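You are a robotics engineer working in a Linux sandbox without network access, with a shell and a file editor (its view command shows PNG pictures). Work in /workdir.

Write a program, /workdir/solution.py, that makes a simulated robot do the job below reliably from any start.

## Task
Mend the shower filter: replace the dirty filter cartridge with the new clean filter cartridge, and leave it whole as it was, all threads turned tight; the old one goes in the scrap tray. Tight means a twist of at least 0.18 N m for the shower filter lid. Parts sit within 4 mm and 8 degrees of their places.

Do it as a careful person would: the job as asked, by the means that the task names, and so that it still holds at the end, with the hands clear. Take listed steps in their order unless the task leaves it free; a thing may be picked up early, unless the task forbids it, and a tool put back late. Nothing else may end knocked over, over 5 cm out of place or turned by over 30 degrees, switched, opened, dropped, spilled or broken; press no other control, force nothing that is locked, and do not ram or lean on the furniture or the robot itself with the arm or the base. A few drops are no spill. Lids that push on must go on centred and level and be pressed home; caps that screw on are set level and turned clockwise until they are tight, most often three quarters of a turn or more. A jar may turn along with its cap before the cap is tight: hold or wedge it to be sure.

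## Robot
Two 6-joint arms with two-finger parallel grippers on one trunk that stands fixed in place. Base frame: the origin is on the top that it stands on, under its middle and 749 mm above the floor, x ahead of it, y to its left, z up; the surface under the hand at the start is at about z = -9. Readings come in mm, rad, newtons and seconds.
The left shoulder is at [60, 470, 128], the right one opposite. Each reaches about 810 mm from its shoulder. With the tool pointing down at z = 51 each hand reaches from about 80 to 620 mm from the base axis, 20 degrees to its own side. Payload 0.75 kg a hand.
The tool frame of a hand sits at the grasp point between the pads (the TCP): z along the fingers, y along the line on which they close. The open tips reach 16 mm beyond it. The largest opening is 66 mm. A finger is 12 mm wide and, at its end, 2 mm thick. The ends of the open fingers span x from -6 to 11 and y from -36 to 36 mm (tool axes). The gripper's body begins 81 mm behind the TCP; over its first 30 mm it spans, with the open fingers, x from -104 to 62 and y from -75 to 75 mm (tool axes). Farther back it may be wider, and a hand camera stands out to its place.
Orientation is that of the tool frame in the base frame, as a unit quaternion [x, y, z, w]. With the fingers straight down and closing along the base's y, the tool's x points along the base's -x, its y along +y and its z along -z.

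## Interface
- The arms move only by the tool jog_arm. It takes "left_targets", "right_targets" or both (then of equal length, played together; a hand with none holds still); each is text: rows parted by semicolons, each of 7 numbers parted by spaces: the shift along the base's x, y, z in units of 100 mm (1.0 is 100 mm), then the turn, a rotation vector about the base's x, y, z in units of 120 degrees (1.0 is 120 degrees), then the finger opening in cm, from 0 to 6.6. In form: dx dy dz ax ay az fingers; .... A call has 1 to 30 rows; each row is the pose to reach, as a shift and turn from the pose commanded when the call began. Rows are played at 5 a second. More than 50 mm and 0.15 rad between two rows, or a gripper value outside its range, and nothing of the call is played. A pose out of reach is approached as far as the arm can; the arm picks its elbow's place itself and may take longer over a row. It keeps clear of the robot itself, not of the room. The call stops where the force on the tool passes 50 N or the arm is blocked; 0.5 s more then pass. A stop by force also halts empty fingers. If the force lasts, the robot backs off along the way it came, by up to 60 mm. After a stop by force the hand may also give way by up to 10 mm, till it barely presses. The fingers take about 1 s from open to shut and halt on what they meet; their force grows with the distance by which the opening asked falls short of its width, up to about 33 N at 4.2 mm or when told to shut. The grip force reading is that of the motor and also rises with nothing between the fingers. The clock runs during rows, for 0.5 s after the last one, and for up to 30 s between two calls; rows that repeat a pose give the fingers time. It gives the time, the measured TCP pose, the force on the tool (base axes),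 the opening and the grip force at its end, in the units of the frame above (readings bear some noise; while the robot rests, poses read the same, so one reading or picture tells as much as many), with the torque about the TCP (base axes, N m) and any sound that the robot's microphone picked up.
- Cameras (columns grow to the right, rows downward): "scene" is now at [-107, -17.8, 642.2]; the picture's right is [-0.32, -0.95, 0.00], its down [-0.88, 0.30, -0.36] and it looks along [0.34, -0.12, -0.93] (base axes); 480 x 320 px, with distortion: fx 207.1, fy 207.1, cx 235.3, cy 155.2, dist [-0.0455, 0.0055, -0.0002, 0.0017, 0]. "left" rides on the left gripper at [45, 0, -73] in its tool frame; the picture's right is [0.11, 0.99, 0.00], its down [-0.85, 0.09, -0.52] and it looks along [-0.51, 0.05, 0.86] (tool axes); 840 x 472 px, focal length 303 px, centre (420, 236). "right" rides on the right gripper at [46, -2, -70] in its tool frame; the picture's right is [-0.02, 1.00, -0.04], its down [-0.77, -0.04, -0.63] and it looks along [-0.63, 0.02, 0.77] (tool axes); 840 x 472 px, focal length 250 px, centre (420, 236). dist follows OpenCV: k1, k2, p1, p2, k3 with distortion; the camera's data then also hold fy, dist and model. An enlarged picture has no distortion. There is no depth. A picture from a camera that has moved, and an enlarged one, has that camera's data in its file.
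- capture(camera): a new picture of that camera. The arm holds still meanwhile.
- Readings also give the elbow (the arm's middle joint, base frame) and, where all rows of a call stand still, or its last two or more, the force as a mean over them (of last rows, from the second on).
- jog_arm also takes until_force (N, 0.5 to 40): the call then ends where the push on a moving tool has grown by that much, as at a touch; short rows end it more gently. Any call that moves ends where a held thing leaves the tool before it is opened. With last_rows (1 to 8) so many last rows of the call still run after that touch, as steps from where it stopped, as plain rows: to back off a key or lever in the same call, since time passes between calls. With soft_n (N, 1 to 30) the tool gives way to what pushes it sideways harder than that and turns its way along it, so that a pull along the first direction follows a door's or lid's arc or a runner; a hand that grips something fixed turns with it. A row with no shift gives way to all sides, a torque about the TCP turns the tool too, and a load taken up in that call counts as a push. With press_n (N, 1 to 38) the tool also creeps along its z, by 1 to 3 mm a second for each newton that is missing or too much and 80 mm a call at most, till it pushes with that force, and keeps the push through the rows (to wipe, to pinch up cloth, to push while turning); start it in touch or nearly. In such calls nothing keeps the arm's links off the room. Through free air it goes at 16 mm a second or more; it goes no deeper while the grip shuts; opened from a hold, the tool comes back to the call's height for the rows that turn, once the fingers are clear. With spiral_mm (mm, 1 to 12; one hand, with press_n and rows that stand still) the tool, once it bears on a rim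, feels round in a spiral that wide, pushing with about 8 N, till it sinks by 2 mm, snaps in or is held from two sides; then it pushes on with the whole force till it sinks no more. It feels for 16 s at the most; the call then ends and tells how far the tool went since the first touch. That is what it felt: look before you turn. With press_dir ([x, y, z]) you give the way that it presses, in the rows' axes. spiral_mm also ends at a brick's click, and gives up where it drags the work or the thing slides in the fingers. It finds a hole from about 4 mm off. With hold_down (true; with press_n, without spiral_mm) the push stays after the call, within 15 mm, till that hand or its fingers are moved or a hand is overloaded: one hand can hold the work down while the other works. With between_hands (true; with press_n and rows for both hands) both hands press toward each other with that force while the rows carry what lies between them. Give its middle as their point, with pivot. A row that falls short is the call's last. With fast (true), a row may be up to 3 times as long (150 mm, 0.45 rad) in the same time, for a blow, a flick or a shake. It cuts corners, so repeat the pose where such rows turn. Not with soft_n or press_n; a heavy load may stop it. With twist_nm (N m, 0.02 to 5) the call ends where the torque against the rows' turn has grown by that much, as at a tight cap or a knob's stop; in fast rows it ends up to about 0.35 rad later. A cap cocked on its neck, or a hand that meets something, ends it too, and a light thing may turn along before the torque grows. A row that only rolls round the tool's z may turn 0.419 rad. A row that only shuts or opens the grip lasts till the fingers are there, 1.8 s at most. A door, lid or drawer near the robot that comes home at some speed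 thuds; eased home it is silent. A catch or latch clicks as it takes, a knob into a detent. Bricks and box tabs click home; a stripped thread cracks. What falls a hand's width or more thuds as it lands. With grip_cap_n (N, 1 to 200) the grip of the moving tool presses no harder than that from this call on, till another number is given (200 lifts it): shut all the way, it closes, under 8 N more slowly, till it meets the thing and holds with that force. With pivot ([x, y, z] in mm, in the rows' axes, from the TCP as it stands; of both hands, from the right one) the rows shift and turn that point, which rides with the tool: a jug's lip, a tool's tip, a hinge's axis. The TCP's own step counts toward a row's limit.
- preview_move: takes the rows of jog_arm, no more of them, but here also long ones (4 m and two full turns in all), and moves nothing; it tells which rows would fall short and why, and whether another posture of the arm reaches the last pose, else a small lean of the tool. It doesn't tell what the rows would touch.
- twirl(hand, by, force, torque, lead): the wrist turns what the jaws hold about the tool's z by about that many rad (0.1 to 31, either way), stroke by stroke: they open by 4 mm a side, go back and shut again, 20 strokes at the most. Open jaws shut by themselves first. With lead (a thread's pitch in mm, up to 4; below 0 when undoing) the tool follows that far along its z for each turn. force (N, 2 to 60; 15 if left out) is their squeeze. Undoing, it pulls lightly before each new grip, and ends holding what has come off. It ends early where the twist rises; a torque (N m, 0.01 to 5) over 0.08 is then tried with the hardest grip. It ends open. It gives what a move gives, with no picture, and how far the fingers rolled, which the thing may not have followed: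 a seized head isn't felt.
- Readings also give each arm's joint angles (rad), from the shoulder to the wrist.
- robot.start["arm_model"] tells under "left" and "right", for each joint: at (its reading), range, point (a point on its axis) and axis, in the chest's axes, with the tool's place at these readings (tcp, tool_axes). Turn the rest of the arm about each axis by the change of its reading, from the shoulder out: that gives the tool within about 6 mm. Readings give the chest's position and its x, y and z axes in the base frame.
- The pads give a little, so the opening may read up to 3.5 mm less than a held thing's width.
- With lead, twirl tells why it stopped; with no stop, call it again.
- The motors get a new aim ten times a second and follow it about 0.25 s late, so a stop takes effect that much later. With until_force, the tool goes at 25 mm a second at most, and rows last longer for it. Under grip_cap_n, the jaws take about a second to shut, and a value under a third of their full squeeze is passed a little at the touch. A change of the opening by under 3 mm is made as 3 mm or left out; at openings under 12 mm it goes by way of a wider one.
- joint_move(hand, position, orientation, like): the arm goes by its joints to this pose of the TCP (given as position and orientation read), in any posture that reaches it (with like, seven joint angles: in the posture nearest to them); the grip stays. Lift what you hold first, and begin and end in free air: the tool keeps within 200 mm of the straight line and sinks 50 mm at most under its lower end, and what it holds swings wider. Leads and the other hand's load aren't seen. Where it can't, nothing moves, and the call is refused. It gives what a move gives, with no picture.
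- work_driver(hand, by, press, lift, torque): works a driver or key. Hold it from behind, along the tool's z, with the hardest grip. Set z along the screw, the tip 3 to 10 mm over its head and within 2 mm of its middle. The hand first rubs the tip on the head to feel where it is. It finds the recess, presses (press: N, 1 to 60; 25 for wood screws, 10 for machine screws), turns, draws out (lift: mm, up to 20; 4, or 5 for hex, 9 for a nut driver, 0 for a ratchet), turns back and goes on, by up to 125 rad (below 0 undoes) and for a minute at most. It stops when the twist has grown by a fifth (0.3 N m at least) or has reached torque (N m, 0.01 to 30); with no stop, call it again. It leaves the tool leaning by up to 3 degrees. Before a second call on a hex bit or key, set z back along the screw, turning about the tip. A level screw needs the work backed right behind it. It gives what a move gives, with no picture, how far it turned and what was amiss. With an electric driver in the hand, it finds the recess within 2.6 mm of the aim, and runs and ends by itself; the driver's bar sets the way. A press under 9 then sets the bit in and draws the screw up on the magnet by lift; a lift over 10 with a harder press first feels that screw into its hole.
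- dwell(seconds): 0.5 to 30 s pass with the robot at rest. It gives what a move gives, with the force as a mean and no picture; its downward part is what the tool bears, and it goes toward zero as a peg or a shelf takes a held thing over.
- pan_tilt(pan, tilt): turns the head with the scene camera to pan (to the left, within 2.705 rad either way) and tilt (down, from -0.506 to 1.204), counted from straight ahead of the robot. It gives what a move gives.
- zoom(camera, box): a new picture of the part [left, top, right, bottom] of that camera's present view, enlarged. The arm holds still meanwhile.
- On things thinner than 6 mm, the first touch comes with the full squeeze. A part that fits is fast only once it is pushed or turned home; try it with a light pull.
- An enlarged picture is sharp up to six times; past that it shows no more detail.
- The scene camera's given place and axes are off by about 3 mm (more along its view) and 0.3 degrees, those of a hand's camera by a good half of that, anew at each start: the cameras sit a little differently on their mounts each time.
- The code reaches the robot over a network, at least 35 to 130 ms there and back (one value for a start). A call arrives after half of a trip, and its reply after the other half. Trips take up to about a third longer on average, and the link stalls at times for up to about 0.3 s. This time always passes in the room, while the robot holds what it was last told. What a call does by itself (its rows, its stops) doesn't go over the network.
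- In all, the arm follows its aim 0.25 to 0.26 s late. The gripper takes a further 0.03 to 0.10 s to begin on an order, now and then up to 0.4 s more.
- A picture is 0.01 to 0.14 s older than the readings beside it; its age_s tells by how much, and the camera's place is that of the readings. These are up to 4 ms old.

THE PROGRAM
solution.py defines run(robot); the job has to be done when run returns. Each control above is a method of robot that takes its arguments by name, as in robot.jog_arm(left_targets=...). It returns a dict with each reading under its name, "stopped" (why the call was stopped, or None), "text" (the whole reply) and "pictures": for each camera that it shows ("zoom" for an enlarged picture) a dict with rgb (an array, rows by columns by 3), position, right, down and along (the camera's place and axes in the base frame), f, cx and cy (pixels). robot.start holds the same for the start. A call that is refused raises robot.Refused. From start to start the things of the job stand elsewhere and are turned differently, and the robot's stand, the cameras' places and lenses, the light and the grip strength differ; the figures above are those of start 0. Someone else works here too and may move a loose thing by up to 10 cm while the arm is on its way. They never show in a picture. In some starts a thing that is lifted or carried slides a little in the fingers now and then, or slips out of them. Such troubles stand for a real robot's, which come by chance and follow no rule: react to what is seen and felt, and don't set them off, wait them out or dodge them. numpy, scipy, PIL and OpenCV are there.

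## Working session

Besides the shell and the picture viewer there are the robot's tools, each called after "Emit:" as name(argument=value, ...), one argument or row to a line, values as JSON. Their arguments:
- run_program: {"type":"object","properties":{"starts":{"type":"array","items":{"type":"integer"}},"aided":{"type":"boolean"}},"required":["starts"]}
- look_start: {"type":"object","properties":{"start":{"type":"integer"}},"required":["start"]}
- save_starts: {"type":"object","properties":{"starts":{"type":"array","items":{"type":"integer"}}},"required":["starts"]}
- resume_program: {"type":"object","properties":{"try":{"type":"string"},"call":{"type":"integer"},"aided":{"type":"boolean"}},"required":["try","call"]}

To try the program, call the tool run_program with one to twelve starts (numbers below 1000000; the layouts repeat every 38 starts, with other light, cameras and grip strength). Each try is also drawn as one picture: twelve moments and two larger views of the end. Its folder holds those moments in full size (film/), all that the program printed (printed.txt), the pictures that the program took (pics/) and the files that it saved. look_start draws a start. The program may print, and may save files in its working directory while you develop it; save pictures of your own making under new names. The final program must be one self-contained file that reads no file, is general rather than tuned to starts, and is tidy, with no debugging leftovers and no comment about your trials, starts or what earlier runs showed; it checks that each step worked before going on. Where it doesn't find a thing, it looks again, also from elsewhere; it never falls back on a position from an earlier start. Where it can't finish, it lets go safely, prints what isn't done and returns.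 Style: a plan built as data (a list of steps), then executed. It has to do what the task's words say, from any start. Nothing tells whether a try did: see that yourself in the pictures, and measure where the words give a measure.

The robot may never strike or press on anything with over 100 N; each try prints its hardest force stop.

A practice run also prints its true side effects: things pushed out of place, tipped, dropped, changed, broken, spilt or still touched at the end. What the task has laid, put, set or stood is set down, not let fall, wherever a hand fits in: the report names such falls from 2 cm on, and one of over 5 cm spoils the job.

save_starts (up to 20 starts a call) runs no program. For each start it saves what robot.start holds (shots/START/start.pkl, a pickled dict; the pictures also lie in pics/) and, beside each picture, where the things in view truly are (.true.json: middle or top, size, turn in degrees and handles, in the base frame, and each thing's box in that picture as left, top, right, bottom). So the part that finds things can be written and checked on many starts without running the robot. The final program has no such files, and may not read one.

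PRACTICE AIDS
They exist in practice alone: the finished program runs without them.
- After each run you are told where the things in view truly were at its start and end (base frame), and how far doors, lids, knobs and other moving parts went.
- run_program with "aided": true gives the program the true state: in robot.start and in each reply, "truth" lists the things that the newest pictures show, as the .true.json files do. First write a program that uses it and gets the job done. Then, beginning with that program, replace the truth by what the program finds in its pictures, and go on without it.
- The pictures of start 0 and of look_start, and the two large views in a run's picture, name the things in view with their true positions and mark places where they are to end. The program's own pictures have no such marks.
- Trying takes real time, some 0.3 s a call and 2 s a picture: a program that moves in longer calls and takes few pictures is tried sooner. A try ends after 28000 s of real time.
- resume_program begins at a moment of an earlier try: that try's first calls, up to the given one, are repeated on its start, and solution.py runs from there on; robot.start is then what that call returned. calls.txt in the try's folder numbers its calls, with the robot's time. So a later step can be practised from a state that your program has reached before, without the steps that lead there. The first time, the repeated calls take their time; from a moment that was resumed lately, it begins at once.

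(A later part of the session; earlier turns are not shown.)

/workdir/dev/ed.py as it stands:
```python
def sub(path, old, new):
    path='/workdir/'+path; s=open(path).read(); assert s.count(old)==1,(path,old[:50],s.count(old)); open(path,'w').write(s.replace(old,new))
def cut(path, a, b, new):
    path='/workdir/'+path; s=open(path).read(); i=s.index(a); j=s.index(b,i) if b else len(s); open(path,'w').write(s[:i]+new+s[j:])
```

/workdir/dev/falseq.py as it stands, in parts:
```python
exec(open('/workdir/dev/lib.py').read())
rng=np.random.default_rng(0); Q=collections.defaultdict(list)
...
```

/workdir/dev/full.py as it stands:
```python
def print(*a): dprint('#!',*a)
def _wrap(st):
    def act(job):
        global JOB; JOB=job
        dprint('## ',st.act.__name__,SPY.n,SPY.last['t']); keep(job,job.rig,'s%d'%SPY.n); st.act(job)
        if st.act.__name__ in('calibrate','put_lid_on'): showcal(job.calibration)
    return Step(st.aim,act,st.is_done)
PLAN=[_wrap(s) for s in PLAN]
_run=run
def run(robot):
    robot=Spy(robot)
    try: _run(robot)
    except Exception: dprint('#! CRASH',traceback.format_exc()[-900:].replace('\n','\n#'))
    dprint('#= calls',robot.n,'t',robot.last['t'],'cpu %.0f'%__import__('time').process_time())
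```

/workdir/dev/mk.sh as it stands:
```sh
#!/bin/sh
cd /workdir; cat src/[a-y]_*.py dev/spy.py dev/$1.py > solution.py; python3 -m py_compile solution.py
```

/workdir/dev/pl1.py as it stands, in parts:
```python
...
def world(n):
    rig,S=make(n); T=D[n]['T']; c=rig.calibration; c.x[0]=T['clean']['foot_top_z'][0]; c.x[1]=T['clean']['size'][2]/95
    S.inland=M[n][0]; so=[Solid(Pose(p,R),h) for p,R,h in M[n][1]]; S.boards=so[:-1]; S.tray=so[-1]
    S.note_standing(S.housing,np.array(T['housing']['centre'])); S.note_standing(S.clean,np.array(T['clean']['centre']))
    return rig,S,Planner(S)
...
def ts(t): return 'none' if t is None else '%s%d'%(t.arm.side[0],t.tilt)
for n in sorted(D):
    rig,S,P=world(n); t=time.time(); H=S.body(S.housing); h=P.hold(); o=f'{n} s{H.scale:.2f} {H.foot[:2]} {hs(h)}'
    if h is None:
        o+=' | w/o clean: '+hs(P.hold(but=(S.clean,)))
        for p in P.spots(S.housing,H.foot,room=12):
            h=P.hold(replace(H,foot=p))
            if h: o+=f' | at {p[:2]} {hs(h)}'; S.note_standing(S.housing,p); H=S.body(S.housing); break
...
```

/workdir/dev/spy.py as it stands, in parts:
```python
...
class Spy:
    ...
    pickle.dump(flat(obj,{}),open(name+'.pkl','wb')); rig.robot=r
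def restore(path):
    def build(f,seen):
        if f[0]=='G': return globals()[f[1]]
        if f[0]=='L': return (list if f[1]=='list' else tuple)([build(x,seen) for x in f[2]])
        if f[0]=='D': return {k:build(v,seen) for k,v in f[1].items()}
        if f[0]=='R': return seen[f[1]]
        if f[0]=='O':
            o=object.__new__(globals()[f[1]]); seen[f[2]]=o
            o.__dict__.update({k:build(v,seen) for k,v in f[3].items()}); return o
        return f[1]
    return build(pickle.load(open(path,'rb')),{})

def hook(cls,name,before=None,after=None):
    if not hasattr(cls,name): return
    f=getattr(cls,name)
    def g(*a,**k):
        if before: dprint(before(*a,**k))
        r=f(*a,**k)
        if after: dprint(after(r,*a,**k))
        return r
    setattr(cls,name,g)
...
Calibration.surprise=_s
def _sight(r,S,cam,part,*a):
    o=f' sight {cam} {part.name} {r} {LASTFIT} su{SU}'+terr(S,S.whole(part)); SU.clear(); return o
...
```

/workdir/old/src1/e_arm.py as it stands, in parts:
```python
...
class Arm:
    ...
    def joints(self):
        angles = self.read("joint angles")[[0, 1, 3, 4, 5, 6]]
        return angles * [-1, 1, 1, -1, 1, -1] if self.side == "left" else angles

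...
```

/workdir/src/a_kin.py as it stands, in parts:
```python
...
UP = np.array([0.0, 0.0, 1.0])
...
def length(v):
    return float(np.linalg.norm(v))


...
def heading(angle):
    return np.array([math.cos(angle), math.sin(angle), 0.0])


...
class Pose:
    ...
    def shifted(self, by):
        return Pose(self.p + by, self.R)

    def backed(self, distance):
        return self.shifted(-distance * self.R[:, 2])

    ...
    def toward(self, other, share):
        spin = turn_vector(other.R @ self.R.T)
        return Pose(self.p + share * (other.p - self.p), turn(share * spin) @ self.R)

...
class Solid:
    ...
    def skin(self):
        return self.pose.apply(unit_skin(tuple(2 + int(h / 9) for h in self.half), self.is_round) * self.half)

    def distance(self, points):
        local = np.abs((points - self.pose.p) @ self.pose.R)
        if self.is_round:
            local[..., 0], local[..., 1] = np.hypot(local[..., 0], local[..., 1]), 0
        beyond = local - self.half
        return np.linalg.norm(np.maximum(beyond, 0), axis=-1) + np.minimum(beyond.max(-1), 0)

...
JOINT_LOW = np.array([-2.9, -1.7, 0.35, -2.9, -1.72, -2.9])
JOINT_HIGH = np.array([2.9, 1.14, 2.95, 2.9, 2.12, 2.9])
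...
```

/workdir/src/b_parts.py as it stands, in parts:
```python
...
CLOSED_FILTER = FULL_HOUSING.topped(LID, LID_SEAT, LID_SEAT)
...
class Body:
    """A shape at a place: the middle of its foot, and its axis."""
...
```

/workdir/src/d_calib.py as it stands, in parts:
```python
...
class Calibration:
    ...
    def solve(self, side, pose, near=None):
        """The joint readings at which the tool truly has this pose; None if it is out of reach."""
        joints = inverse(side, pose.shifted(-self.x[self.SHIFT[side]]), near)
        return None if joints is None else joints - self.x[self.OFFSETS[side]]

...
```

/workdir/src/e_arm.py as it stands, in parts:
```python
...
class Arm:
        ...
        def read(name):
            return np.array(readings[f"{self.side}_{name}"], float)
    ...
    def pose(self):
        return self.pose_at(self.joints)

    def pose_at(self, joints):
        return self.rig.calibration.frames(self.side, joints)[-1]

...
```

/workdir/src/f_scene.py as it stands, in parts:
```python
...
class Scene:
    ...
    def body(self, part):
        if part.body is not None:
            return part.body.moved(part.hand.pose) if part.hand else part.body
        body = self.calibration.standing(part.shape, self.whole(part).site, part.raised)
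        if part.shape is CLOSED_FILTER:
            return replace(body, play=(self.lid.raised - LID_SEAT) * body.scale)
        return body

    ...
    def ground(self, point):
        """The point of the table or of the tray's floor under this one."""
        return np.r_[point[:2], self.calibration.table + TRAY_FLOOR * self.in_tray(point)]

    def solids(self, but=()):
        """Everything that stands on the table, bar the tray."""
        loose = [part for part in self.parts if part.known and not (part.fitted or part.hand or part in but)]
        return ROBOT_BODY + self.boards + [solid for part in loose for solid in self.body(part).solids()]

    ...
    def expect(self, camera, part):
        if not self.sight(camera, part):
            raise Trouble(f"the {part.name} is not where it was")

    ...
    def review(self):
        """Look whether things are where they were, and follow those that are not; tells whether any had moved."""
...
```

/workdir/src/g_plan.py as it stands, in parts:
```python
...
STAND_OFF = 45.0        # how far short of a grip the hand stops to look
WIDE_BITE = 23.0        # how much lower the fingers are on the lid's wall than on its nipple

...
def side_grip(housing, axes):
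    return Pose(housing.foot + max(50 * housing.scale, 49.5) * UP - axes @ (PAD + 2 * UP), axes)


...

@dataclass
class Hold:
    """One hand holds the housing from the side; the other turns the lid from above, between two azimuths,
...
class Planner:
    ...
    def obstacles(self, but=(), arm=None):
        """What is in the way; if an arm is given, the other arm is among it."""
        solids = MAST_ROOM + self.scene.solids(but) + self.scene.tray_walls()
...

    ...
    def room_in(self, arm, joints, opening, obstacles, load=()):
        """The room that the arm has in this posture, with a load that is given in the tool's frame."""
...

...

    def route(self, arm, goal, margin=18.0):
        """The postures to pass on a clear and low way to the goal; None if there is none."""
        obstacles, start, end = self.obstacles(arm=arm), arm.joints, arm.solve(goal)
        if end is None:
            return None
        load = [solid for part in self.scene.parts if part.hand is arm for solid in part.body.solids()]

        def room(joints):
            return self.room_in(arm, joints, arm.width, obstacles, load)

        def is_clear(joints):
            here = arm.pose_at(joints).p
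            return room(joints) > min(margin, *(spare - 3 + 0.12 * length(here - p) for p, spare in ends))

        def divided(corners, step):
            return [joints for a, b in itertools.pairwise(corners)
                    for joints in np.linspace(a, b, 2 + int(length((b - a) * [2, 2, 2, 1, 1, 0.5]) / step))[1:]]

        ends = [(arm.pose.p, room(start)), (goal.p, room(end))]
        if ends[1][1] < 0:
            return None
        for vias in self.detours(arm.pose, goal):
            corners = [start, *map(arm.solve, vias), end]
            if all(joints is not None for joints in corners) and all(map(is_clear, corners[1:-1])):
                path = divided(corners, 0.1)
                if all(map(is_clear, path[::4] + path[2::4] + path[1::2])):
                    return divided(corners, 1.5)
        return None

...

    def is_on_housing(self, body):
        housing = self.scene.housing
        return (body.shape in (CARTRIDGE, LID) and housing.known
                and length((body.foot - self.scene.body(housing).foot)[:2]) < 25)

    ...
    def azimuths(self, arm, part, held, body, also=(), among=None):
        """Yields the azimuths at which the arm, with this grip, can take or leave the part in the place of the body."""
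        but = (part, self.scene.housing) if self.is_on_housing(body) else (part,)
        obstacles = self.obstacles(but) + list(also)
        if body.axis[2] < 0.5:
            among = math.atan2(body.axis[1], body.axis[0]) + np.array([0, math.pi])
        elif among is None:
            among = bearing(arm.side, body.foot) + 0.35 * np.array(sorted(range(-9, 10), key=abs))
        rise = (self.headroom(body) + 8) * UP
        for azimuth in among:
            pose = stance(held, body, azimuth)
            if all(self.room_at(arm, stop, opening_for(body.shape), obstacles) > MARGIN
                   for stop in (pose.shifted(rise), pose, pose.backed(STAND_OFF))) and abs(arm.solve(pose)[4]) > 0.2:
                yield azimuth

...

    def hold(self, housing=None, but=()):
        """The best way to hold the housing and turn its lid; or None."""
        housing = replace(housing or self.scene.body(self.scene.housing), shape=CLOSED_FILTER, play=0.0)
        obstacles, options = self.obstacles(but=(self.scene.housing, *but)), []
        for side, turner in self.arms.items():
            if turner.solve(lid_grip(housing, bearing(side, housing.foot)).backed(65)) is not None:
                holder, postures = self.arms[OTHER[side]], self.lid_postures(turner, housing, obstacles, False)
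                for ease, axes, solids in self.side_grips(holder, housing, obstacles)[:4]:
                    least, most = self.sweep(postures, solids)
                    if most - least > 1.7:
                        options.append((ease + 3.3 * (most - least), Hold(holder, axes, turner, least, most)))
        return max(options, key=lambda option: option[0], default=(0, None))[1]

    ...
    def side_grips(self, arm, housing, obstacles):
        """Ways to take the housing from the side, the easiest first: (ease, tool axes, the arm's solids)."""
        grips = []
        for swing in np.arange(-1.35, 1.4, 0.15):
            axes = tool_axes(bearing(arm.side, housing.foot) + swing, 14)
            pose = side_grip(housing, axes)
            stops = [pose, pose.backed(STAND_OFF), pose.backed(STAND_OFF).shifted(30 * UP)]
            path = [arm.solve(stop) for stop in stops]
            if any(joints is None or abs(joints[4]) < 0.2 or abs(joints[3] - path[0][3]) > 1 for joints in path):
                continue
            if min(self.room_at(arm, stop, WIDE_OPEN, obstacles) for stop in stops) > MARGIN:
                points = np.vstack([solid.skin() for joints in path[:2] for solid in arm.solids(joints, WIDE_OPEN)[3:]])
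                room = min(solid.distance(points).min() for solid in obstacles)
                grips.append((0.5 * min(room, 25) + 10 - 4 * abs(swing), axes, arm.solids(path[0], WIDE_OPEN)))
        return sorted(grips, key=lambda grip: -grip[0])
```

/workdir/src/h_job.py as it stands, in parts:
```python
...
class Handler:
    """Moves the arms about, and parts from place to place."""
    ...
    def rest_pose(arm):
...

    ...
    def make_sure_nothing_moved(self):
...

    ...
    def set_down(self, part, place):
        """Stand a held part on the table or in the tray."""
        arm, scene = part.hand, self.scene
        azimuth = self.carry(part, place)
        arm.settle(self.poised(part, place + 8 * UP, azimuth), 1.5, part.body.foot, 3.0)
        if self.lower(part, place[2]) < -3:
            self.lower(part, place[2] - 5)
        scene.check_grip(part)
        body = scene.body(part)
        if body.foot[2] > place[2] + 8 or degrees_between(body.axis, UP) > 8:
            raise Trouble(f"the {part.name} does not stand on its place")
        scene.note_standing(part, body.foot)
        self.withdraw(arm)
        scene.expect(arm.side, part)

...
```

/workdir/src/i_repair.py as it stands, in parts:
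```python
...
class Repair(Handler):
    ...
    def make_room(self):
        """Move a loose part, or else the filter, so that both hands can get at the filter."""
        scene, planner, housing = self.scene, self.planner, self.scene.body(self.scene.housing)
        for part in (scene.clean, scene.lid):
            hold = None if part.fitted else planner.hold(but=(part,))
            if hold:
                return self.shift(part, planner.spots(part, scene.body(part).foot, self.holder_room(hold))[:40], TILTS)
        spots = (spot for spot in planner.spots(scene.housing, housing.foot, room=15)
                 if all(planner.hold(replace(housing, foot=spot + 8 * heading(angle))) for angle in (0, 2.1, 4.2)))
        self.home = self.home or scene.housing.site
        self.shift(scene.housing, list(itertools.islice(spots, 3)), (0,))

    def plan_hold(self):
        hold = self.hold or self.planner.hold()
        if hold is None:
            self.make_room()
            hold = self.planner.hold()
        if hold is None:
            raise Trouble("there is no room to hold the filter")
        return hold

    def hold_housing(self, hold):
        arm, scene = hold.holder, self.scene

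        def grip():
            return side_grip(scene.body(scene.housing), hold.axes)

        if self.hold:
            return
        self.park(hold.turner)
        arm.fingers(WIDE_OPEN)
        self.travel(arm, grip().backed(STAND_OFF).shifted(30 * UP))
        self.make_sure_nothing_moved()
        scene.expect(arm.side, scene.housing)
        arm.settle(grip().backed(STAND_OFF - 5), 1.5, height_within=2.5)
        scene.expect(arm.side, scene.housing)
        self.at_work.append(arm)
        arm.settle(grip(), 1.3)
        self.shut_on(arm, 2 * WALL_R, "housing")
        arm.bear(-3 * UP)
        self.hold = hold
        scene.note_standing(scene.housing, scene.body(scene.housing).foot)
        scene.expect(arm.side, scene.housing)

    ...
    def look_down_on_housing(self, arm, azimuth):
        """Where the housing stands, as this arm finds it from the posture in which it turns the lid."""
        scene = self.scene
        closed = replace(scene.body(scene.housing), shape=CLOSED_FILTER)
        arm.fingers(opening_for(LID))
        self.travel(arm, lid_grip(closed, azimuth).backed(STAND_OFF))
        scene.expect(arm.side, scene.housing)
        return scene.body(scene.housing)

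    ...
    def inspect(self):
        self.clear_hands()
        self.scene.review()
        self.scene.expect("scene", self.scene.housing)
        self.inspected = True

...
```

```bash
cd /workdir && cat > /tmp/e3.py <<'E'
exec(open('/workdir/dev/ed.py').read())
sub('src/g_plan.py','''    def hold(self, housing=None, but=()):
        """The best way to hold the housing and turn its lid; or None."""
        housing = replace(housing or self.scene.body(self.scene.housing), shape=CLOSED_FILTER, play=0.0)
''','''    def hold(self, place, but=()):
        """The best way to hold the housing at this place and turn its lid; or None."""
        housing = Body(CLOSED_FILTER, self.scene.ground(place), UP, self.calibration.scale)
''')
sub('src/i_repair.py','planner.hold(but=(part,))','planner.hold(housing.foot, but=(part,))')
sub('src/i_repair.py','planner.hold(replace(housing, foot=spot + 8 * heading(angle)))','planner.hold(spot + 8 * heading(angle))')
cut('src/i_repair.py','        hold = self.hold or self.planner.hold()','        if hold is None:\n            raise','''        scene = self.scene
        hold = self.hold or self.planner.hold(scene.body(scene.housing).foot)
        if hold is None:
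            self.make_room()
            hold = self.planner.hold(scene.body(scene.housing).foot)
''')
sub('src/h_job.py','place[2] + 8 or','place[2] + 12 or')
sub('src/i_repair.py','''        self.scene.review()
        self.scene.expect("scene"''','''        self.make_sure_nothing_moved()
        self.scene.expect("scene"''')
sub('dev/pl1.py','h=P.hold();','h=P.hold(H.foot);')
sub('dev/pl1.py','P.hold(but','P.hold(H.foot,but')
sub('dev/pl1.py','P.hold(replace(H,foot=p))','P.hold(p)')
E
python3 /tmp/e3.py && dev/mk.sh full
```

```text
(no output)
```

Emit:
run_program(
  starts=[10,13,15,16,17,18,19,20,21,22,23,24],
  aided=true,
)

```text
start 10: the program ran to its end; ended at 21 s after 20 calls; force stops 0; side effects: none; picture: runs/033_start10/film.png
truly, at the start (base frame, mm): shower filter housing middle [211.0, -149.0, 32.0], turned -53.0 degrees; clean filter cartridge middle [107.0, -132.0, 40.0], turned -49.0 degrees; shower filter lid middle [211.0, -149.0, 92.0], turned -53.0 degrees; dirty filter cartridge middle [211.0, -149.0, 54.0], turned -53.0 degrees; scrap tray top [141.0, 72.0, -3.0], turned -74.0 degrees; leaflet middle [452.0, -67.0, 125.0], turned -93.0 degrees
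truly, at the end (base frame, mm): shower filter housing middle [211.0, -149.0, 32.0], turned -53.0 degrees; clean filter cartridge middle [107.0, -132.0, 40.0], turned -49.0 degrees; shower filter lid middle [211.0, -149.0, 92.0], turned -53.0 degrees; dirty filter cartridge middle [211.0, -149.0, 54.0], turned -53.0 degrees; scrap tray top [141.0, 72.0, -3.0], turned -74.0 degrees; scrap tray middle [141.0, 72.0, 7.0], turned -74.0 degrees; leaflet middle [452.0, -67.0, 125.0], turned -93.0 degrees

start 13: the program ran to its end; ended at 18 s after 19 calls; force stops 0; side effects: none; picture: runs/033_start13/film.png
truly, at the start (base frame, mm): shower filter housing middle [212.0, -108.0, 37.0], turned -97.0 degrees; clean filter cartridge middle [163.0, -201.0, 46.0], turned -118.0 degrees; shower filter lid middle [212.0, -108.0, 104.0], turned -97.0 degrees; dirty filter cartridge middle [212.0, -108.0, 61.0], turned -97.0 degrees; scrap tray top [97.0, 134.0, -1.0], turned -91.0 degrees
truly, at the end (base frame, mm): shower filter housing middle [212.0, -108.0, 37.0], turned -97.0 degrees; clean filter cartridge middle [163.0, -201.0, 46.0], turned -118.0 degrees; shower filter lid middle [212.0, -108.0, 104.0], turned -97.0 degrees; dirty filter cartridge middle [212.0, -108.0, 61.0], turned -97.0 degrees; scrap tray top [97.0, 134.0, -1.0], turned -91.0 degrees; scrap tray middle [97.0, 134.0, 10.0], turned -91.0 degrees; leaflet middle [453.0, 26.0, 122.0], turned -82.0 degrees

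start 15: the program ran to its end; ended at 18 s after 18 calls; force stops 0; side effects: none; picture: runs/033_start15/film.png
truly, at the start (base frame, mm): shower filter housing middle [189.0, 134.0, 40.0], turned -20.0 degrees; clean filter cartridge middle [175.0, -201.0, 49.0], turned -113.0 degrees; shower filter lid middle [189.0, 134.0, 107.0], turned -20.0 degrees; dirty filter cartridge middle [189.0, 134.0, 64.0], turned -20.0 degrees; scrap tray top [96.0, 239.0, 2.0], turned -84.0 degrees
truly, at the end (base frame, mm): shower filter housing middle [189.0, 134.0, 40.0], turned -20.0 degrees; clean filter cartridge middle [175.0, -201.0, 49.0], turned -113.0 degrees; shower filter lid middle [189.0, 134.0, 107.0], turned -20.0 degrees; dirty filter cartridge middle [189.0, 134.0, 64.0], turned -20.0 degrees; scrap tray top [96.0, 239.0, 2.0], turned -84.0 degrees; scrap tray middle [96.0, 239.0, 14.0], turned -84.0 degrees; leaflet middle [443.0, 133.0, 121.0], turned -84.0 degrees

start 16: the program ran to its end; ended at 20 s after 19 calls; force stops 0; side effects: none; picture: runs/033_start16/film.png
truly, at the start (base frame, mm): shower filter housing middle [157.0, -68.0, 39.0], turned -55.0 degrees; clean filter cartridge middle [68.0, -184.0, 48.0], turned 63.0 degrees; shower filter lid middle [157.0, -68.0, 104.0], turned -84.0 degrees; dirty filter cartridge middle [157.0, -68.0, 62.0], turned -55.0 degrees; scrap tray top [95.0, 175.0, 3.0], turned -99.0 degrees; leaflet middle [342.0, -44.0, 134.0], turned -91.0 degrees; scrap tray middle [95.0, 175.0, 14.0], turned -99.0 degrees
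truly, at the end (base frame, mm): shower filter housing middle [157.0, -68.0, 39.0], turned -55.0 degrees; clean filter cartridge middle [68.0, -184.0, 48.0], turned 63.0 degrees; shower filter lid middle [157.0, -68.0, 104.0], turned -84.0 degrees; dirty filter cartridge middle [157.0, -68.0, 62.0], turned -55.0 degrees; scrap tray top [95.0, 175.0, 3.0], turned -99.0 degrees; leaflet middle [342.0, -44.0, 134.0], turned -91.0 degrees; scrap tray middle [95.0, 175.0, 14.0], turned -99.0 degrees

start 17: the program ran to its end; ended at 17 s after 18 calls; force stops 0; side effects: none; picture: runs/033_start17/film.png
truly, at the start (base frame, mm): shower filter housing middle [164.0, 42.0, 35.0], turned 59.0 degrees; clean filter cartridge middle [23.0, 136.0, 43.0], turned -86.0 degrees; shower filter lid middle [164.0, 42.0, 94.0], turned -125.0 degrees; scrap tray top [113.0, -204.0, 2.0], turned 88.0 degrees; scrap tray middle [113.0, -204.0, 12.0], turned 88.0 degrees
truly, at the end (base frame, mm): shower filter housing middle [164.0, 42.0, 35.0], turned 59.0 degrees; clean filter cartridge middle [23.0, 136.0, 43.0], turned -86.0 degrees; shower filter lid middle [164.0, 42.0, 94.0], turned -125.0 degrees; dirty filter cartridge middle [164.0, 42.0, 56.0], turned 59.0 degrees; scrap tray top [113.0, -204.0, 2.0], turned 88.0 degrees; scrap tray middle [113.0, -204.0, 12.0], turned 88.0 degrees; leaflet middle [-180.0, -54.0, 141.0], turned 92.0 degrees

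start 18: the program ran to its end; ended at 16 s after 19 calls; force stops 0; side effects: none; picture: runs/033_start18/film.png
truly, at the start (base frame, mm): shower filter housing middle [8.0, 162.0, 31.0], turned 135.0 degrees; clean filter cartridge middle [0.0, 321.0, 40.0], turned -19.0 degrees; shower filter lid middle [8.0, 162.0, 95.0], turned -176.0 degrees; scrap tray top [135.0, -98.0, -3.0], turned 105.0 degrees
truly, at the end (base frame, mm): shower filter housing middle [8.0, 162.0, 31.0], turned 135.0 degrees; clean filter cartridge middle [0.0, 321.0, 40.0], turned -19.0 degrees; shower filter lid middle [8.0, 162.0, 95.0], turned -176.0 degrees; scrap tray top [135.0, -98.0, -3.0], turned 105.0 degrees

start 19: the program ran to its end; ended at 16 s after 19 calls; force stops 0; side effects: none; picture: runs/033_start19/film.png
truly, at the start (base frame, mm): shower filter housing middle [9.0, 100.0, 36.0], turned 115.0 degrees; clean filter cartridge middle [260.0, 86.0, 44.0], turned -143.0 degrees; shower filter lid middle [9.0, 100.0, 97.0], turned -44.0 degrees; scrap tray top [133.0, -102.0, 2.0], turned 90.0 degrees
truly, at the end (base frame, mm): shower filter housing middle [9.0, 100.0, 36.0], turned 115.0 degrees; clean filter cartridge middle [260.0, 86.0, 44.0], turned -143.0 degrees; shower filter lid middle [9.0, 100.0, 97.0], turned -44.0 degrees; scrap tray top [133.0, -102.0, 2.0], turned 90.0 degrees

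start 20: the program ran to its end; ended at 16 s after 18 calls; force stops 0; side effects: none; picture: runs/033_start20/film.png
truly, at the start (base frame, mm): shower filter housing middle [112.0, 130.0, 36.0], turned 100.0 degrees; clean filter cartridge middle [86.0, 222.0, 45.0], turned 82.0 degrees; shower filter lid middle [112.0, 130.0, 99.0], turned -86.0 degrees; scrap tray top [66.0, -168.0, 2.0], turned 103.0 degrees
truly, at the end (base frame, mm): shower filter housing middle [112.0, 130.0, 36.0], turned 100.0 degrees; clean filter cartridge middle [86.0, 222.0, 45.0], turned 82.0 degrees; shower filter lid middle [112.0, 130.0, 99.0], turned -86.0 degrees; scrap tray top [66.0, -168.0, 2.0], turned 103.0 degrees; scrap tray middle [66.0, -168.0, 12.0], turned 103.0 degrees; leaflet middle [-271.0, 39.0, 139.0], turned 95.0 degrees

start 21: the program ran to its end; ended at 19 s after 18 calls; force stops 0; side effects: none; picture: runs/033_start21/film.png
truly, at the start (base frame, mm): shower filter housing middle [209.0, 3.0, 38.0], turned 78.0 degrees; clean filter cartridge middle [84.0, 59.0, 47.0], turned 177.0 degrees; shower filter lid middle [209.0, 3.0, 105.0], turned 78.0 degrees; dirty filter cartridge middle [209.0, 3.0, 63.0], turned 78.0 degrees; scrap tray top [30.0, -251.0, 0.0], turned 90.0 degrees; scrap tray middle [30.0, -251.0, 11.0], turned 90.0 degrees
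truly, at the end (base frame, mm): shower filter housing middle [209.0, 3.0, 38.0], turned 78.0 degrees; clean filter cartridge middle [84.0, 59.0, 47.0], turned 177.0 degrees; shower filter lid middle [209.0, 3.0, 105.0], turned 78.0 degrees; dirty filter cartridge middle [209.0, 3.0, 63.0], turned 78.0 degrees; scrap tray top [30.0, -251.0, 0.0], turned 90.0 degrees; leaflet middle [-217.0, 130.0, 139.0], turned 66.0 degrees; scrap tray middle [30.0, -251.0, 11.0], turned 90.0 degrees

start 22: the program ran to its end; ended at 17 s after 18 calls; force stops 0; side effects: none; picture: runs/033_start22/film.png
truly, at the start (base frame, mm): shower filter housing middle [121.0, -156.0, 37.0], turned -100.0 degrees; clean filter cartridge middle [171.0, -300.0, 45.0], turned 57.0 degrees; shower filter lid middle [121.0, -156.0, 97.0], turned -15.0 degrees; scrap tray top [130.0, 196.0, 3.0], turned -89.0 degrees; leaflet middle [419.0, -70.0, 139.0], turned -92.0 degrees; scrap tray middle [130.0, 196.0, 15.0], turned -89.0 degrees
truly, at the end (base frame, mm): shower filter housing middle [121.0, -156.0, 37.0], turned -100.0 degrees; clean filter cartridge middle [171.0, -300.0, 45.0], turned 57.0 degrees; shower filter lid middle [121.0, -156.0, 97.0], turned -15.0 degrees; dirty filter cartridge middle [121.0, -156.0, 58.0], turned -100.0 degrees; scrap tray top [130.0, 196.0, 3.0], turned -89.0 degrees; leaflet middle [419.0, -70.0, 139.0], turned -92.0 degrees; scrap tray middle [130.0, 196.0, 15.0], turned -89.0 degrees

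start 23: the program ran to its end; ended at 19 s after 18 calls; force stops 0; side effects: none; picture: runs/033_start23/film.png
truly, at the start (base frame, mm): shower filter housing middle [287.0, 54.0, 31.0], turned 51.0 degrees; clean filter cartridge middle [189.0, 47.0, 40.0], turned -105.0 degrees; shower filter lid middle [287.0, 54.0, 96.0], turned -180.0 degrees; dirty filter cartridge middle [287.0, 54.0, 54.0], turned 51.0 degrees; scrap tray top [144.0, -163.0, -6.0], turned 78.0 degrees; scrap tray middle [144.0, -163.0, 5.0], turned 78.0 degrees
truly, at the end (base frame, mm): shower filter housing middle [287.0, 54.0, 31.0], turned 51.0 degrees; clean filter cartridge middle [189.0, 47.0, 40.0], turned -105.0 degrees; shower filter lid middle [287.0, 54.0, 96.0], turned -180.0 degrees; dirty filter cartridge middle [287.0, 54.0, 54.0], turned 51.0 degrees; scrap tray top [144.0, -163.0, -6.0], turned 78.0 degrees; scrap tray middle [144.0, -163.0, 5.0], turned 78.0 degrees

start 24: the program ran to its end; ended at 18 s after 18 calls; force stops 0; side effects: none; picture: runs/033_start24/film.png
truly, at the start (base frame, mm): shower filter housing middle [80.0, 67.0, 31.0], turned 85.0 degrees; clean filter cartridge middle [312.0, 125.0, 39.0], turned 10.0 degrees; shower filter lid middle [80.0, 67.0, 92.0], turned 85.0 degrees; scrap tray top [150.0, -122.0, -4.0], turned -6.0 degrees; scrap tray middle [150.0, -122.0, 6.0], turned -6.0 degrees
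truly, at the end (base frame, mm): shower filter housing middle [80.0, 67.0, 31.0], turned 85.0 degrees; clean filter cartridge middle [312.0, 125.0, 39.0], turned 10.0 degrees; shower filter lid middle [80.0, 67.0, 92.0], turned 85.0 degrees; dirty filter cartridge middle [80.0, 67.0, 53.0], turned 85.0 degrees; scrap tray top [150.0, -122.0, -4.0], turned -6.0 degrees; leaflet middle [-163.0, 28.0, 122.0], turned 74.0 degrees; scrap tray middle [150.0, -122.0, 6.0], turned -6.0 degrees
```

```bash
cd /workdir && tail -4 runs/033_start10/out.txt | cut -c1-200; sed -i 's/def _sight(r,S,cam,part,\*a):/def _sight(r,S,cam,part,*a,**k):/' dev/full.py && dev/mk.sh full; grep -h '# find' runs/033*/out.txt | awk '{print $4,$5,$6}' | sort | uniq -c; rm -rf runs/033*
```

```text
#                     ~~~~~^^^^^^^^^^
#TypeError: _sight() got an unexpected keyword argument 'unmoved'
#
#= calls 20 t 20.2 cpu 10
     12 clean cartridge True
     12 filter True err
```

Emit:
run_program(
  starts=[10,13],
  aided=true,
)

```text
start 10: the program ran to its end; ended at 20 s after 20 calls; force stops 0; side effects: none; picture: runs/034_start10/film.png
truly, at the start (base frame, mm): shower filter housing middle [211.0, -149.0, 32.0], turned -53.0 degrees; clean filter cartridge middle [107.0, -132.0, 40.0], turned -49.0 degrees; shower filter lid middle [211.0, -149.0, 92.0], turned -53.0 degrees; dirty filter cartridge middle [211.0, -149.0, 54.0], turned -53.0 degrees; scrap tray top [141.0, 72.0, -3.0], turned -74.0 degrees; leaflet middle [452.0, -67.0, 125.0], turned -93.0 degrees
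truly, at the end (base frame, mm): shower filter housing middle [211.0, -149.0, 32.0], turned -53.0 degrees; clean filter cartridge middle [107.0, -132.0, 40.0], turned -49.0 degrees; shower filter lid middle [211.0, -149.0, 92.0], turned -53.0 degrees; dirty filter cartridge middle [211.0, -149.0, 54.0], turned -53.0 degrees; scrap tray top [141.0, 72.0, -3.0], turned -74.0 degrees; scrap tray middle [141.0, 72.0, 7.0], turned -74.0 degrees; leaflet middle [452.0, -67.0, 125.0], turned -93.0 degrees

start 13: the program ran to its end; ended at 18 s after 19 calls; force stops 0; side effects: none; picture: runs/034_start13/film.png
truly, at the start (base frame, mm): shower filter housing middle [212.0, -108.0, 37.0], turned -97.0 degrees; clean filter cartridge middle [163.0, -201.0, 46.0], turned -118.0 degrees; shower filter lid middle [212.0, -108.0, 104.0], turned -97.0 degrees; dirty filter cartridge middle [212.0, -108.0, 61.0], turned -97.0 degrees; scrap tray top [97.0, 134.0, -1.0], turned -91.0 degrees
truly, at the end (base frame, mm): shower filter housing middle [212.0, -108.0, 37.0], turned -97.0 degrees; clean filter cartridge middle [163.0, -201.0, 46.0], turned -118.0 degrees; shower filter lid middle [212.0, -108.0, 104.0], turned -97.0 degrees; dirty filter cartridge middle [212.0, -108.0, 61.0], turned -97.0 degrees; scrap tray top [97.0, 134.0, -1.0], turned -91.0 degrees; scrap tray middle [97.0, 134.0, 10.0], turned -91.0 degrees; leaflet middle [453.0, 26.0, 122.0], turned -82.0 degrees
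```

```bash
cd /workdir && tail -12 runs/034_start10/out.txt | cut -c1-200; grep -n "def _sight" -A2 dev/full.py
```

```text
#  File "solution.py", line 2092, in act
#    dprint('## ',st.act.__name__,SPY.n,SPY.last['t']); keep(job,job.rig,'s%d'%SPY.n); st.act(job)
#                                                                                      ~~~~~~^^^^^
#  File "solution.py", line 1778, in calibrate
#    looks += scene.sight(side, scene.housing, unmoved=True)
#             ~~~~~~~~~~~^^^^^^^^^^^^^^^^^^^^^^^^^^^^^^^^^^^
#  File "solution.py", line 2039, in g
#    if after: dprint(after(r,*a,**k))
#                     ~~~~~^^^^^^^^^^
#TypeError: _sight() got an unexpected keyword argument 'unmoved'
#
#= calls 20 t 18.6 cpu 9
```

```bash
cd /workdir && sed -i 's/def _sight(r,S,cam,part,\*a):/def _sight(r,S,cam,part,*a,**k):/' dev/spy.py && dev/mk.sh full; grep -n "def _sight" solution.py; rm -rf runs/034*; wc -l dev/full.py dev/spy.py
```

```text
2068:def _sight(r,S,cam,part,*a,**k):
  14 dev/full.py
 115 dev/spy.py
 129 total
```

Emit:
run_program(
  starts=[10,13],
  aided=true,
)

```text
start 10: the program ran to its end; ended at 79 s after 60 calls; force stops 0; side effects: none; picture: runs/035_start10/film.png
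truly, at the start (base frame, mm): shower filter housing middle [211.0, -149.0, 32.0], turned -53.0 degrees; clean filter cartridge middle [107.0, -132.0, 40.0], turned -49.0 degrees; shower filter lid middle [211.0, -149.0, 92.0], turned -53.0 degrees; dirty filter cartridge middle [211.0, -149.0, 54.0], turned -53.0 degrees; scrap tray top [141.0, 72.0, -3.0], turned -74.0 degrees; leaflet middle [452.0, -67.0, 125.0], turned -93.0 degrees
truly, at the end (base frame, mm): shower filter housing middle [211.0, -149.0, 32.0], turned -53.0 degrees; clean filter cartridge middle [107.0, -132.0, 40.0], turned -49.0 degrees; shower filter lid middle [211.0, -149.0, 92.0], turned -53.0 degrees; dirty filter cartridge middle [211.0, -149.0, 54.0], turned -53.0 degrees; scrap tray top [141.0, 72.0, -3.0], turned -74.0 degrees; leaflet middle [452.0, -67.0, 125.0], turned -93.0 degrees

start 13: the program ran to its end; ended at 256 s after 194 calls; force stops 0; side effects: none; picture: runs/035_start13/film.png
truly, at the start (base frame, mm): shower filter housing middle [212.0, -108.0, 37.0], turned -97.0 degrees; clean filter cartridge middle [163.0, -201.0, 46.0], turned -118.0 degrees; shower filter lid middle [212.0, -108.0, 104.0], turned -97.0 degrees; dirty filter cartridge middle [212.0, -108.0, 61.0], turned -97.0 degrees; scrap tray top [97.0, 134.0, -1.0], turned -91.0 degrees
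truly, at the end (base frame, mm): shower filter housing middle [213.0, -111.0, 37.0], turned -89.0 degrees; clean filter cartridge middle [213.0, -110.0, 61.0], turned -127.0 degrees; shower filter lid middle [281.0, -174.0, 33.0], turned -169.0 degrees; dirty filter cartridge middle [98.0, 140.0, 50.0], turned -71.0 degrees; scrap tray top [97.0, 134.0, -1.0], turned -91.0 degrees
```

```bash
cd /workdir && python3 dev/rep.py 035 | uniq -f1 | cut -c1-200; tail -22 runs/035_start13/out.txt | cut -c1-200; ls runs/035_start10/*.pkl
```

```text
035_start10 l5.4 
   !53 the left arm has no clear way. 
   #! Not done: unscrew the lid and stand it aside; put the dir 60 t 66.2 cpu 35
035_start13 l5.4 pl-0.8 dirR15 cleR0 
   !187 the left arm has no clear way. 
   #! Not done: set the lid level on its thread; turn the lid t 194 t 242.2 cpu 54
  191 zoom camera=scene
 review ok
##  put_lid_on 191 242.2
# hold left range 5.4
#! While trying to set the lid level on its thread: the left arm has no clear way.
  192 zoom camera=scene
 review ok
##  put_lid_on 192 242.2
# hold left range 5.4
#! While trying to set the lid level on its thread: the left arm has no clear way.
  193 zoom camera=scene
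 review ok
##  put_lid_on 193 242.2
# hold left range 5.4
#! While trying to set the lid level on its thread: the left arm has no clear way.
  194 zoom camera=scene
 review ok
##  put_lid_on 194 242.2
# hold left range 5.4
#! While trying to set the lid level on its thread: the left arm has no clear way.
#! Not done: set the lid level on its thread; turn the lid tight; stand the filter back where it was; clear the hands and look the work over.
#= calls 194 t 242.2 cpu 54
runs/035_start10/fits.pkl
runs/035_start10/s0.pkl
runs/035_start10/s12.pkl
runs/035_start10/s53.pkl
runs/035_start10/s54.pkl
runs/035_start10/s55.pkl
runs/035_start10/s56.pkl
runs/035_start10/s57.pkl
runs/035_start10/s58.pkl
runs/035_start10/s59.pkl
runs/035_start10/s60.pkl
```

```bash
cd /workdir && cat > dev/st.py <<'E'
exec(open('/workdir/dev/lib.py').read())
import time
_s=open('/workdir/dev/spy.py').read(); exec(_s[_s.index('def restore'):_s.index('def hook')])
E
python3 - <<'E'
exec(open('/workdir/dev/st.py').read())
J=restore('/workdir/runs/035_start10/s53.pkl'); S,P=J.scene,J.planner
h=J.plan_hold(); arm=h.holder; g=side_grip(S.body(S.housing),h.axes).backed(45).shifted(30*UP); e=arm.solve(g)
print(arm.joints,e,g.p); O=P.obstacles(arm=arm)
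print([ (b.pose.p,b.half,b.pose.R[:,0]) for b in S.boards])
t=time.time()
for q in np.linspace(arm.joints,e,12):
    so=arm.solids(q)[1:]; d=[[o.distance(s.skin()).min() for o in O] for s in so]; i=np.unravel_index(np.argmin(d),np.shape(d))
    print(arm.pose_at(q).p,round(P.room_in(arm,q,66,O)),round(P.room_in(arm,q,66,[])),i,O[i[1]].pose.p)
t=time.time()
for q in np.linspace(arm.joints,e,100): P.room_in(arm,q,66,O)
print((time.time()-t)*10,'ms')
E
```

```text
[-0.29 -0.35  1.62  0.03  1.85 -0.  ] [-1.    0.74  1.46  1.52 -1.05 -0.98] [ 231.48 -108.02   85.97]
[(array([506.54, -80.12, 106.13]), array([ 87.  , 244.09, 170.  ]), array([ 0.88, -0.03, -0.47]))]
[297.27 398.35 319.88] 32 32 (np.int64(0), np.int64(8)) [ 60. 470.  95.]
[368.4  384.04 303.5 ] 35 35 (np.int64(0), np.int64(8)) [ 60. 470.  95.]
[434.54 359.69 293.47] 6 6 (np.int64(13), np.int64(9)) [506.54 -80.12 106.13]
[491.58 321.37 288.16] -13 -13 (np.int64(13), np.int64(9)) [506.54 -80.12 106.13]
[534.57 267.33 284.4 ] -47 -47 (np.int64(13), np.int64(9)) [506.54 -80.12 106.13]
[558.3  199.   278.21] -60 -60 (np.int64(11), np.int64(9)) [506.54 -80.12 106.13]
[558.34 121.24 265.75] -48 -48 (np.int64(9), np.int64(9)) [506.54 -80.12 106.13]
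[532.26  42.01 244.32] -43 -10 (np.int64(7), np.int64(9)) [506.54 -80.12 106.13]
[480.67 -28.99 213.17] -51 39 (np.int64(8), np.int64(9)) [506.54 -80.12 106.13]
[407.81 -82.04 173.79] -24 40 (np.int64(14), np.int64(9)) [506.54 -80.12 106.13]
[ 321.37 -109.6   129.75] 12 40 (np.int64(4), np.int64(9)) [506.54 -80.12 106.13]
[ 231.48 -108.02   85.97] 20 40 (np.int64(8), np.int64(13)) [ 206.27 -152.15   78.48]
0.7200837135314941 ms
```

```bash
cd /workdir && cat > /tmp/e4.py <<'E'
exec(open('/workdir/dev/ed.py').read())
cut('src/g_plan.py','    def route(','    def is_on_housing(','''    def route(self, arm, goal, margin=18.0):
        """The postures to pass on a clear way to the goal; None if there is none."""
        obstacles, start, end = self.obstacles(arm=arm), arm.joints, arm.solve(goal)
        load = [solid for part in self.scene.parts if part.hand is arm for solid in part.body.solids()]

        def room(joints):
            return self.room_in(arm, joints, arm.width, obstacles, load)

        def is_clear(joints):
            here = arm.pose_at(joints).p
            return room(joints) > min(margin, *(spare - 3 + 0.12 * length(here - p) for p, spare in ends))

        def is_open(*corners):
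            path = divided(corners, 0.1)
            return all(map(is_clear, [*corners[1:], *path[::4], *path[2::4], *path[1::2]]))

        if end is None or room(end) < 0:
            return None
        ends = [(arm.pose.p, room(start)), (goal.p, room(end))]
        ways = ([start, *map(arm.solve, vias), end] for vias in detours(arm.pose, goal))
        corners = next((way for way in ways if all(joints is not None for joints in way) and is_open(*way)), None)
        corners = corners or explore(start, end, is_open)
        return corners and divided(corners, 1.5)

''')
sub('src/g_plan.py','''@dataclass
class Hold:''','''def stride(joints, others):
    return length((others - joints) * [2, 2, 2, 1, 1, 0.5])


def divided(corners, step):
    return [joints for a, b in itertools.pairwise(corners) for joints in np.linspace(a, b, 2 + int(stride(a, b) / step))[1:]]


def detours(start, goal):
    """Lists of poses to pass on the way, the short and low ones first."""
    random, ways = np.random.default_rng(0), [(0, [])]
    for spread, rise in itertools.product((0, 0, 40, 40, 80, 80, 150), [8, 12, 25, 50, 80, 120, 160, 220] * 6):
        shifts = np.c_[random.normal(0, spread, (2, 2)), rise * random.uniform(0.6, 1, 2)]
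        turned = random.choice([0, 0, 0.5, 1]), random.choice([1, 1, 0.5, 0])
        vias = [Pose(end.p + shift, start.toward(goal, share).R)
                for end, shift, share in zip((start, goal), shifts, sorted(turned))]
        way = sum(length(b.p - a.p) for a, b in itertools.pairwise([start, *vias, goal]))
        ways.append((way + 2 * rise, vias))
    return [vias for _, vias in sorted(ways, key=lambda way: way[0])]


def explore(start, end, is_open):
    """Grow trees of postures from both ends till they meet. Gives the corners of that way, or None."""
    random, trees = np.random.default_rng(0), ([[start]], [[end]])
    for tree, other in [trees, trees[::-1]] * 1500:
        aim = np.clip(random.normal(start + random.random(6) * (end - start), 0.35), JOINT_LOW + 0.1, JOINT_HIGH - 0.1)
        branch = min(tree, key=lambda branch: stride(branch[-1], aim))
        tip = branch[-1] + (aim - branch[-1]) * min(1, random.uniform(0.15, 1) / stride(branch[-1], aim))
        if abs(tip[4]) > STRAIGHT_WRIST and is_open(branch[-1], tip):
            tree.append(branch + [tip])
            rest = min(other, key=lambda branch: stride(branch[-1], tip))
            if is_open(tip, rest[-1]):
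                way = tree[-1] + rest[::-1]
                return shortened(way if way[0] is start else way[::-1], is_open)
    return None


def shortened(way, is_open):
    if len(way) < 3:
        return way
    farthest = next(index for index in range(len(way) - 1, 0, -1) if index == 1 or is_open(way[0], way[index]))
    return way[:1] + shortened(way[farthest:], is_open)


@dataclass
class Hold:''')
sub('src/g_plan.py','''WIDE_BITE = 23.0 ''','''STRAIGHT_WRIST = 0.2    # the wrist never stops straighter than this (rad)
WIDE_BITE = 23.0 ''')
sub('src/g_plan.py','abs(arm.solve(pose)[4]) > 0.2:','abs(arm.solve(pose)[4]) > STRAIGHT_WRIST:')
sub('src/g_plan.py','abs(joints[4]) < 0.2 or','abs(joints[4]) < STRAIGHT_WRIST or')
E
python3 /tmp/e4.py && dev/mk.sh full && cat > dev/pl2.py <<'E'
_s=open('/workdir/dev/pl1.py').read(); exec(_s[:_s.index('for n in sorted(D)')])
for n in sorted(D):
    rig,S,P=world(n); H=S.body(S.housing); h=P.hold(H.foot)
    if not h: continue
    for a in rig.arms.values(): a.joints=a.solve(Handler.rest_pose(a))
    a=h.holder; t=time.time(); g=side_grip(H,h.axes).backed(45); q0=a.joints
    r=P.route(a,g.shifted(30*UP)); a.joints=a.solve(g); r2=P.route(a,Handler.rest_pose(a))
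    f=lambda r,q:r and '%d %.1f j5 %.2f'%(len(r),sum(stride(*x) for x in itertools.pairwise([q]+r)),min(abs(x[4]) for x in r))
    print(n,f(r,q0),'|',f(r2,a.joints),'%.1fs'%(time.time()-t),end=' ;; ')
E
python3 dev/pl2.py
```

```text
1 5 5.0 j5 0.02 | 5 5.3 j5 0.05 0.6s ;; 3 6 7.2 j5 0.11 | 5 5.0 j5 0.04 0.4s ;; 4 4 3.8 j5 1.36 | 5 4.6 j5 1.66 1.0s ;; 6 3 3.1 j5 1.38 | 3 3.2 j5 1.53 0.1s ;; 7 3 3.5 j5 1.67 | 3 3.6 j5 1.72 0.1s ;; 8 6 7.2 j5 0.09 | 5 4.9 j5 0.25 0.5s ;; 9 2 2.9 j5 1.53 | 2 3.0 j5 1.69 0.1s ;; 10 5 5.1 j5 0.51 | 5 4.5 j5 0.28 1.6s ;; 11 3 3.5 j5 1.68 | 3 3.6 j5 1.73 0.1s ;; 12 5 4.9 j5 0.04 | 4 4.0 j5 0.16 1.3s ;; 13 5 5.6 j5 0.18 | 4 4.4 j5 0.10 1.2s ;; 14 5 5.1 j5 0.12 | 5 4.6 j5 0.21 0.9s ;; 15 6 4.7 j5 0.48 | 6 4.2 j5 0.04 1.6s ;; 16 5 5.0 j5 0.33 | 4 4.7 j5 0.28 1.9s ;; 17 5 5.0 j5 0.17 | 4 4.6 j5 0.22 2.5s ;; 18 3 3.8 j5 1.36 | 3 3.9 j5 1.52 0.1s ;; 20 5 5.0 j5 0.03 | 5 4.3 j5 0.21 1.4s ;; 21 4 4.0 j5 0.29 | 5 5.4 j5 0.03 1.3s ;; 22 5 4.3 j5 0.09 | 5 4.3 j5 0.13 1.9s ;; 29 5 5.1 j5 0.12 | 5 4.6 j5 0.21 0.9s ;; 31 3 3.2 j5 1.37 | 3 3.3 j5 1.53 0.1s ;; 36 5 5.4 j5 0.22 | 7 6.9 j5 0.53 2.3s ;; 
```

```bash
cd /workdir && cat > /tmp/e5.py <<'E'
exec(open('/workdir/dev/ed.py').read())
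sub('src/g_plan.py','''        return corners and divided(corners, 1.5)
''','''        return corners and [joints for leg in itertools.pairwise(corners) for joints in stops_along(leg)]
''')
sub('src/g_plan.py','''def detours(''','''def stops_along(leg):
    return max((divided(leg, step) for step in (1.5, 1.1, 0.8, 0.6)),
               key=lambda stops: min(STRAIGHT_WRIST / 2, *(abs(joints[4]) for joints in stops)))


def detours(''')
E
python3 /tmp/e5.py && dev/mk.sh full && python3 dev/pl2.py
```

```text
1 6 5.0 j5 0.21 | 6 5.3 j5 0.19 0.6s ;; 3 6 7.2 j5 0.11 | 6 5.0 j5 0.19 0.4s ;; 4 4 3.8 j5 1.36 | 5 4.6 j5 1.66 1.0s ;; 6 3 3.1 j5 1.38 | 3 3.2 j5 1.53 0.1s ;; 7 3 3.5 j5 1.67 | 3 3.6 j5 1.72 0.1s ;; 8 7 7.2 j5 0.29 | 5 4.9 j5 0.25 0.4s ;; 9 2 2.9 j5 1.53 | 2 3.0 j5 1.69 0.1s ;; 10 5 5.1 j5 0.51 | 5 4.5 j5 0.28 1.6s ;; 11 3 3.5 j5 1.68 | 3 3.6 j5 1.73 0.1s ;; 12 6 4.9 j5 0.19 | 4 4.0 j5 0.16 1.3s ;; 13 5 5.6 j5 0.18 | 5 4.4 j5 0.13 1.1s ;; 14 5 5.1 j5 0.12 | 5 4.6 j5 0.21 0.8s ;; 15 6 4.7 j5 0.48 | 7 4.2 j5 0.13 1.6s ;; 16 5 5.0 j5 0.33 | 4 4.7 j5 0.28 1.9s ;; 17 5 5.0 j5 0.17 | 4 4.6 j5 0.22 2.4s ;; 18 3 3.8 j5 1.36 | 3 3.9 j5 1.52 0.1s ;; 20 6 5.0 j5 0.27 | 5 4.3 j5 0.21 1.4s ;; 21 4 4.0 j5 0.29 | 7 5.4 j5 0.16 1.2s ;; 22 6 4.3 j5 0.14 | 5 4.3 j5 0.13 1.9s ;; 29 5 5.1 j5 0.12 | 5 4.6 j5 0.21 0.8s ;; 31 3 3.2 j5 1.37 | 3 3.3 j5 1.53 0.1s ;; 36 5 5.4 j5 0.22 | 7 6.9 j5 0.53 2.2s ;; 
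```

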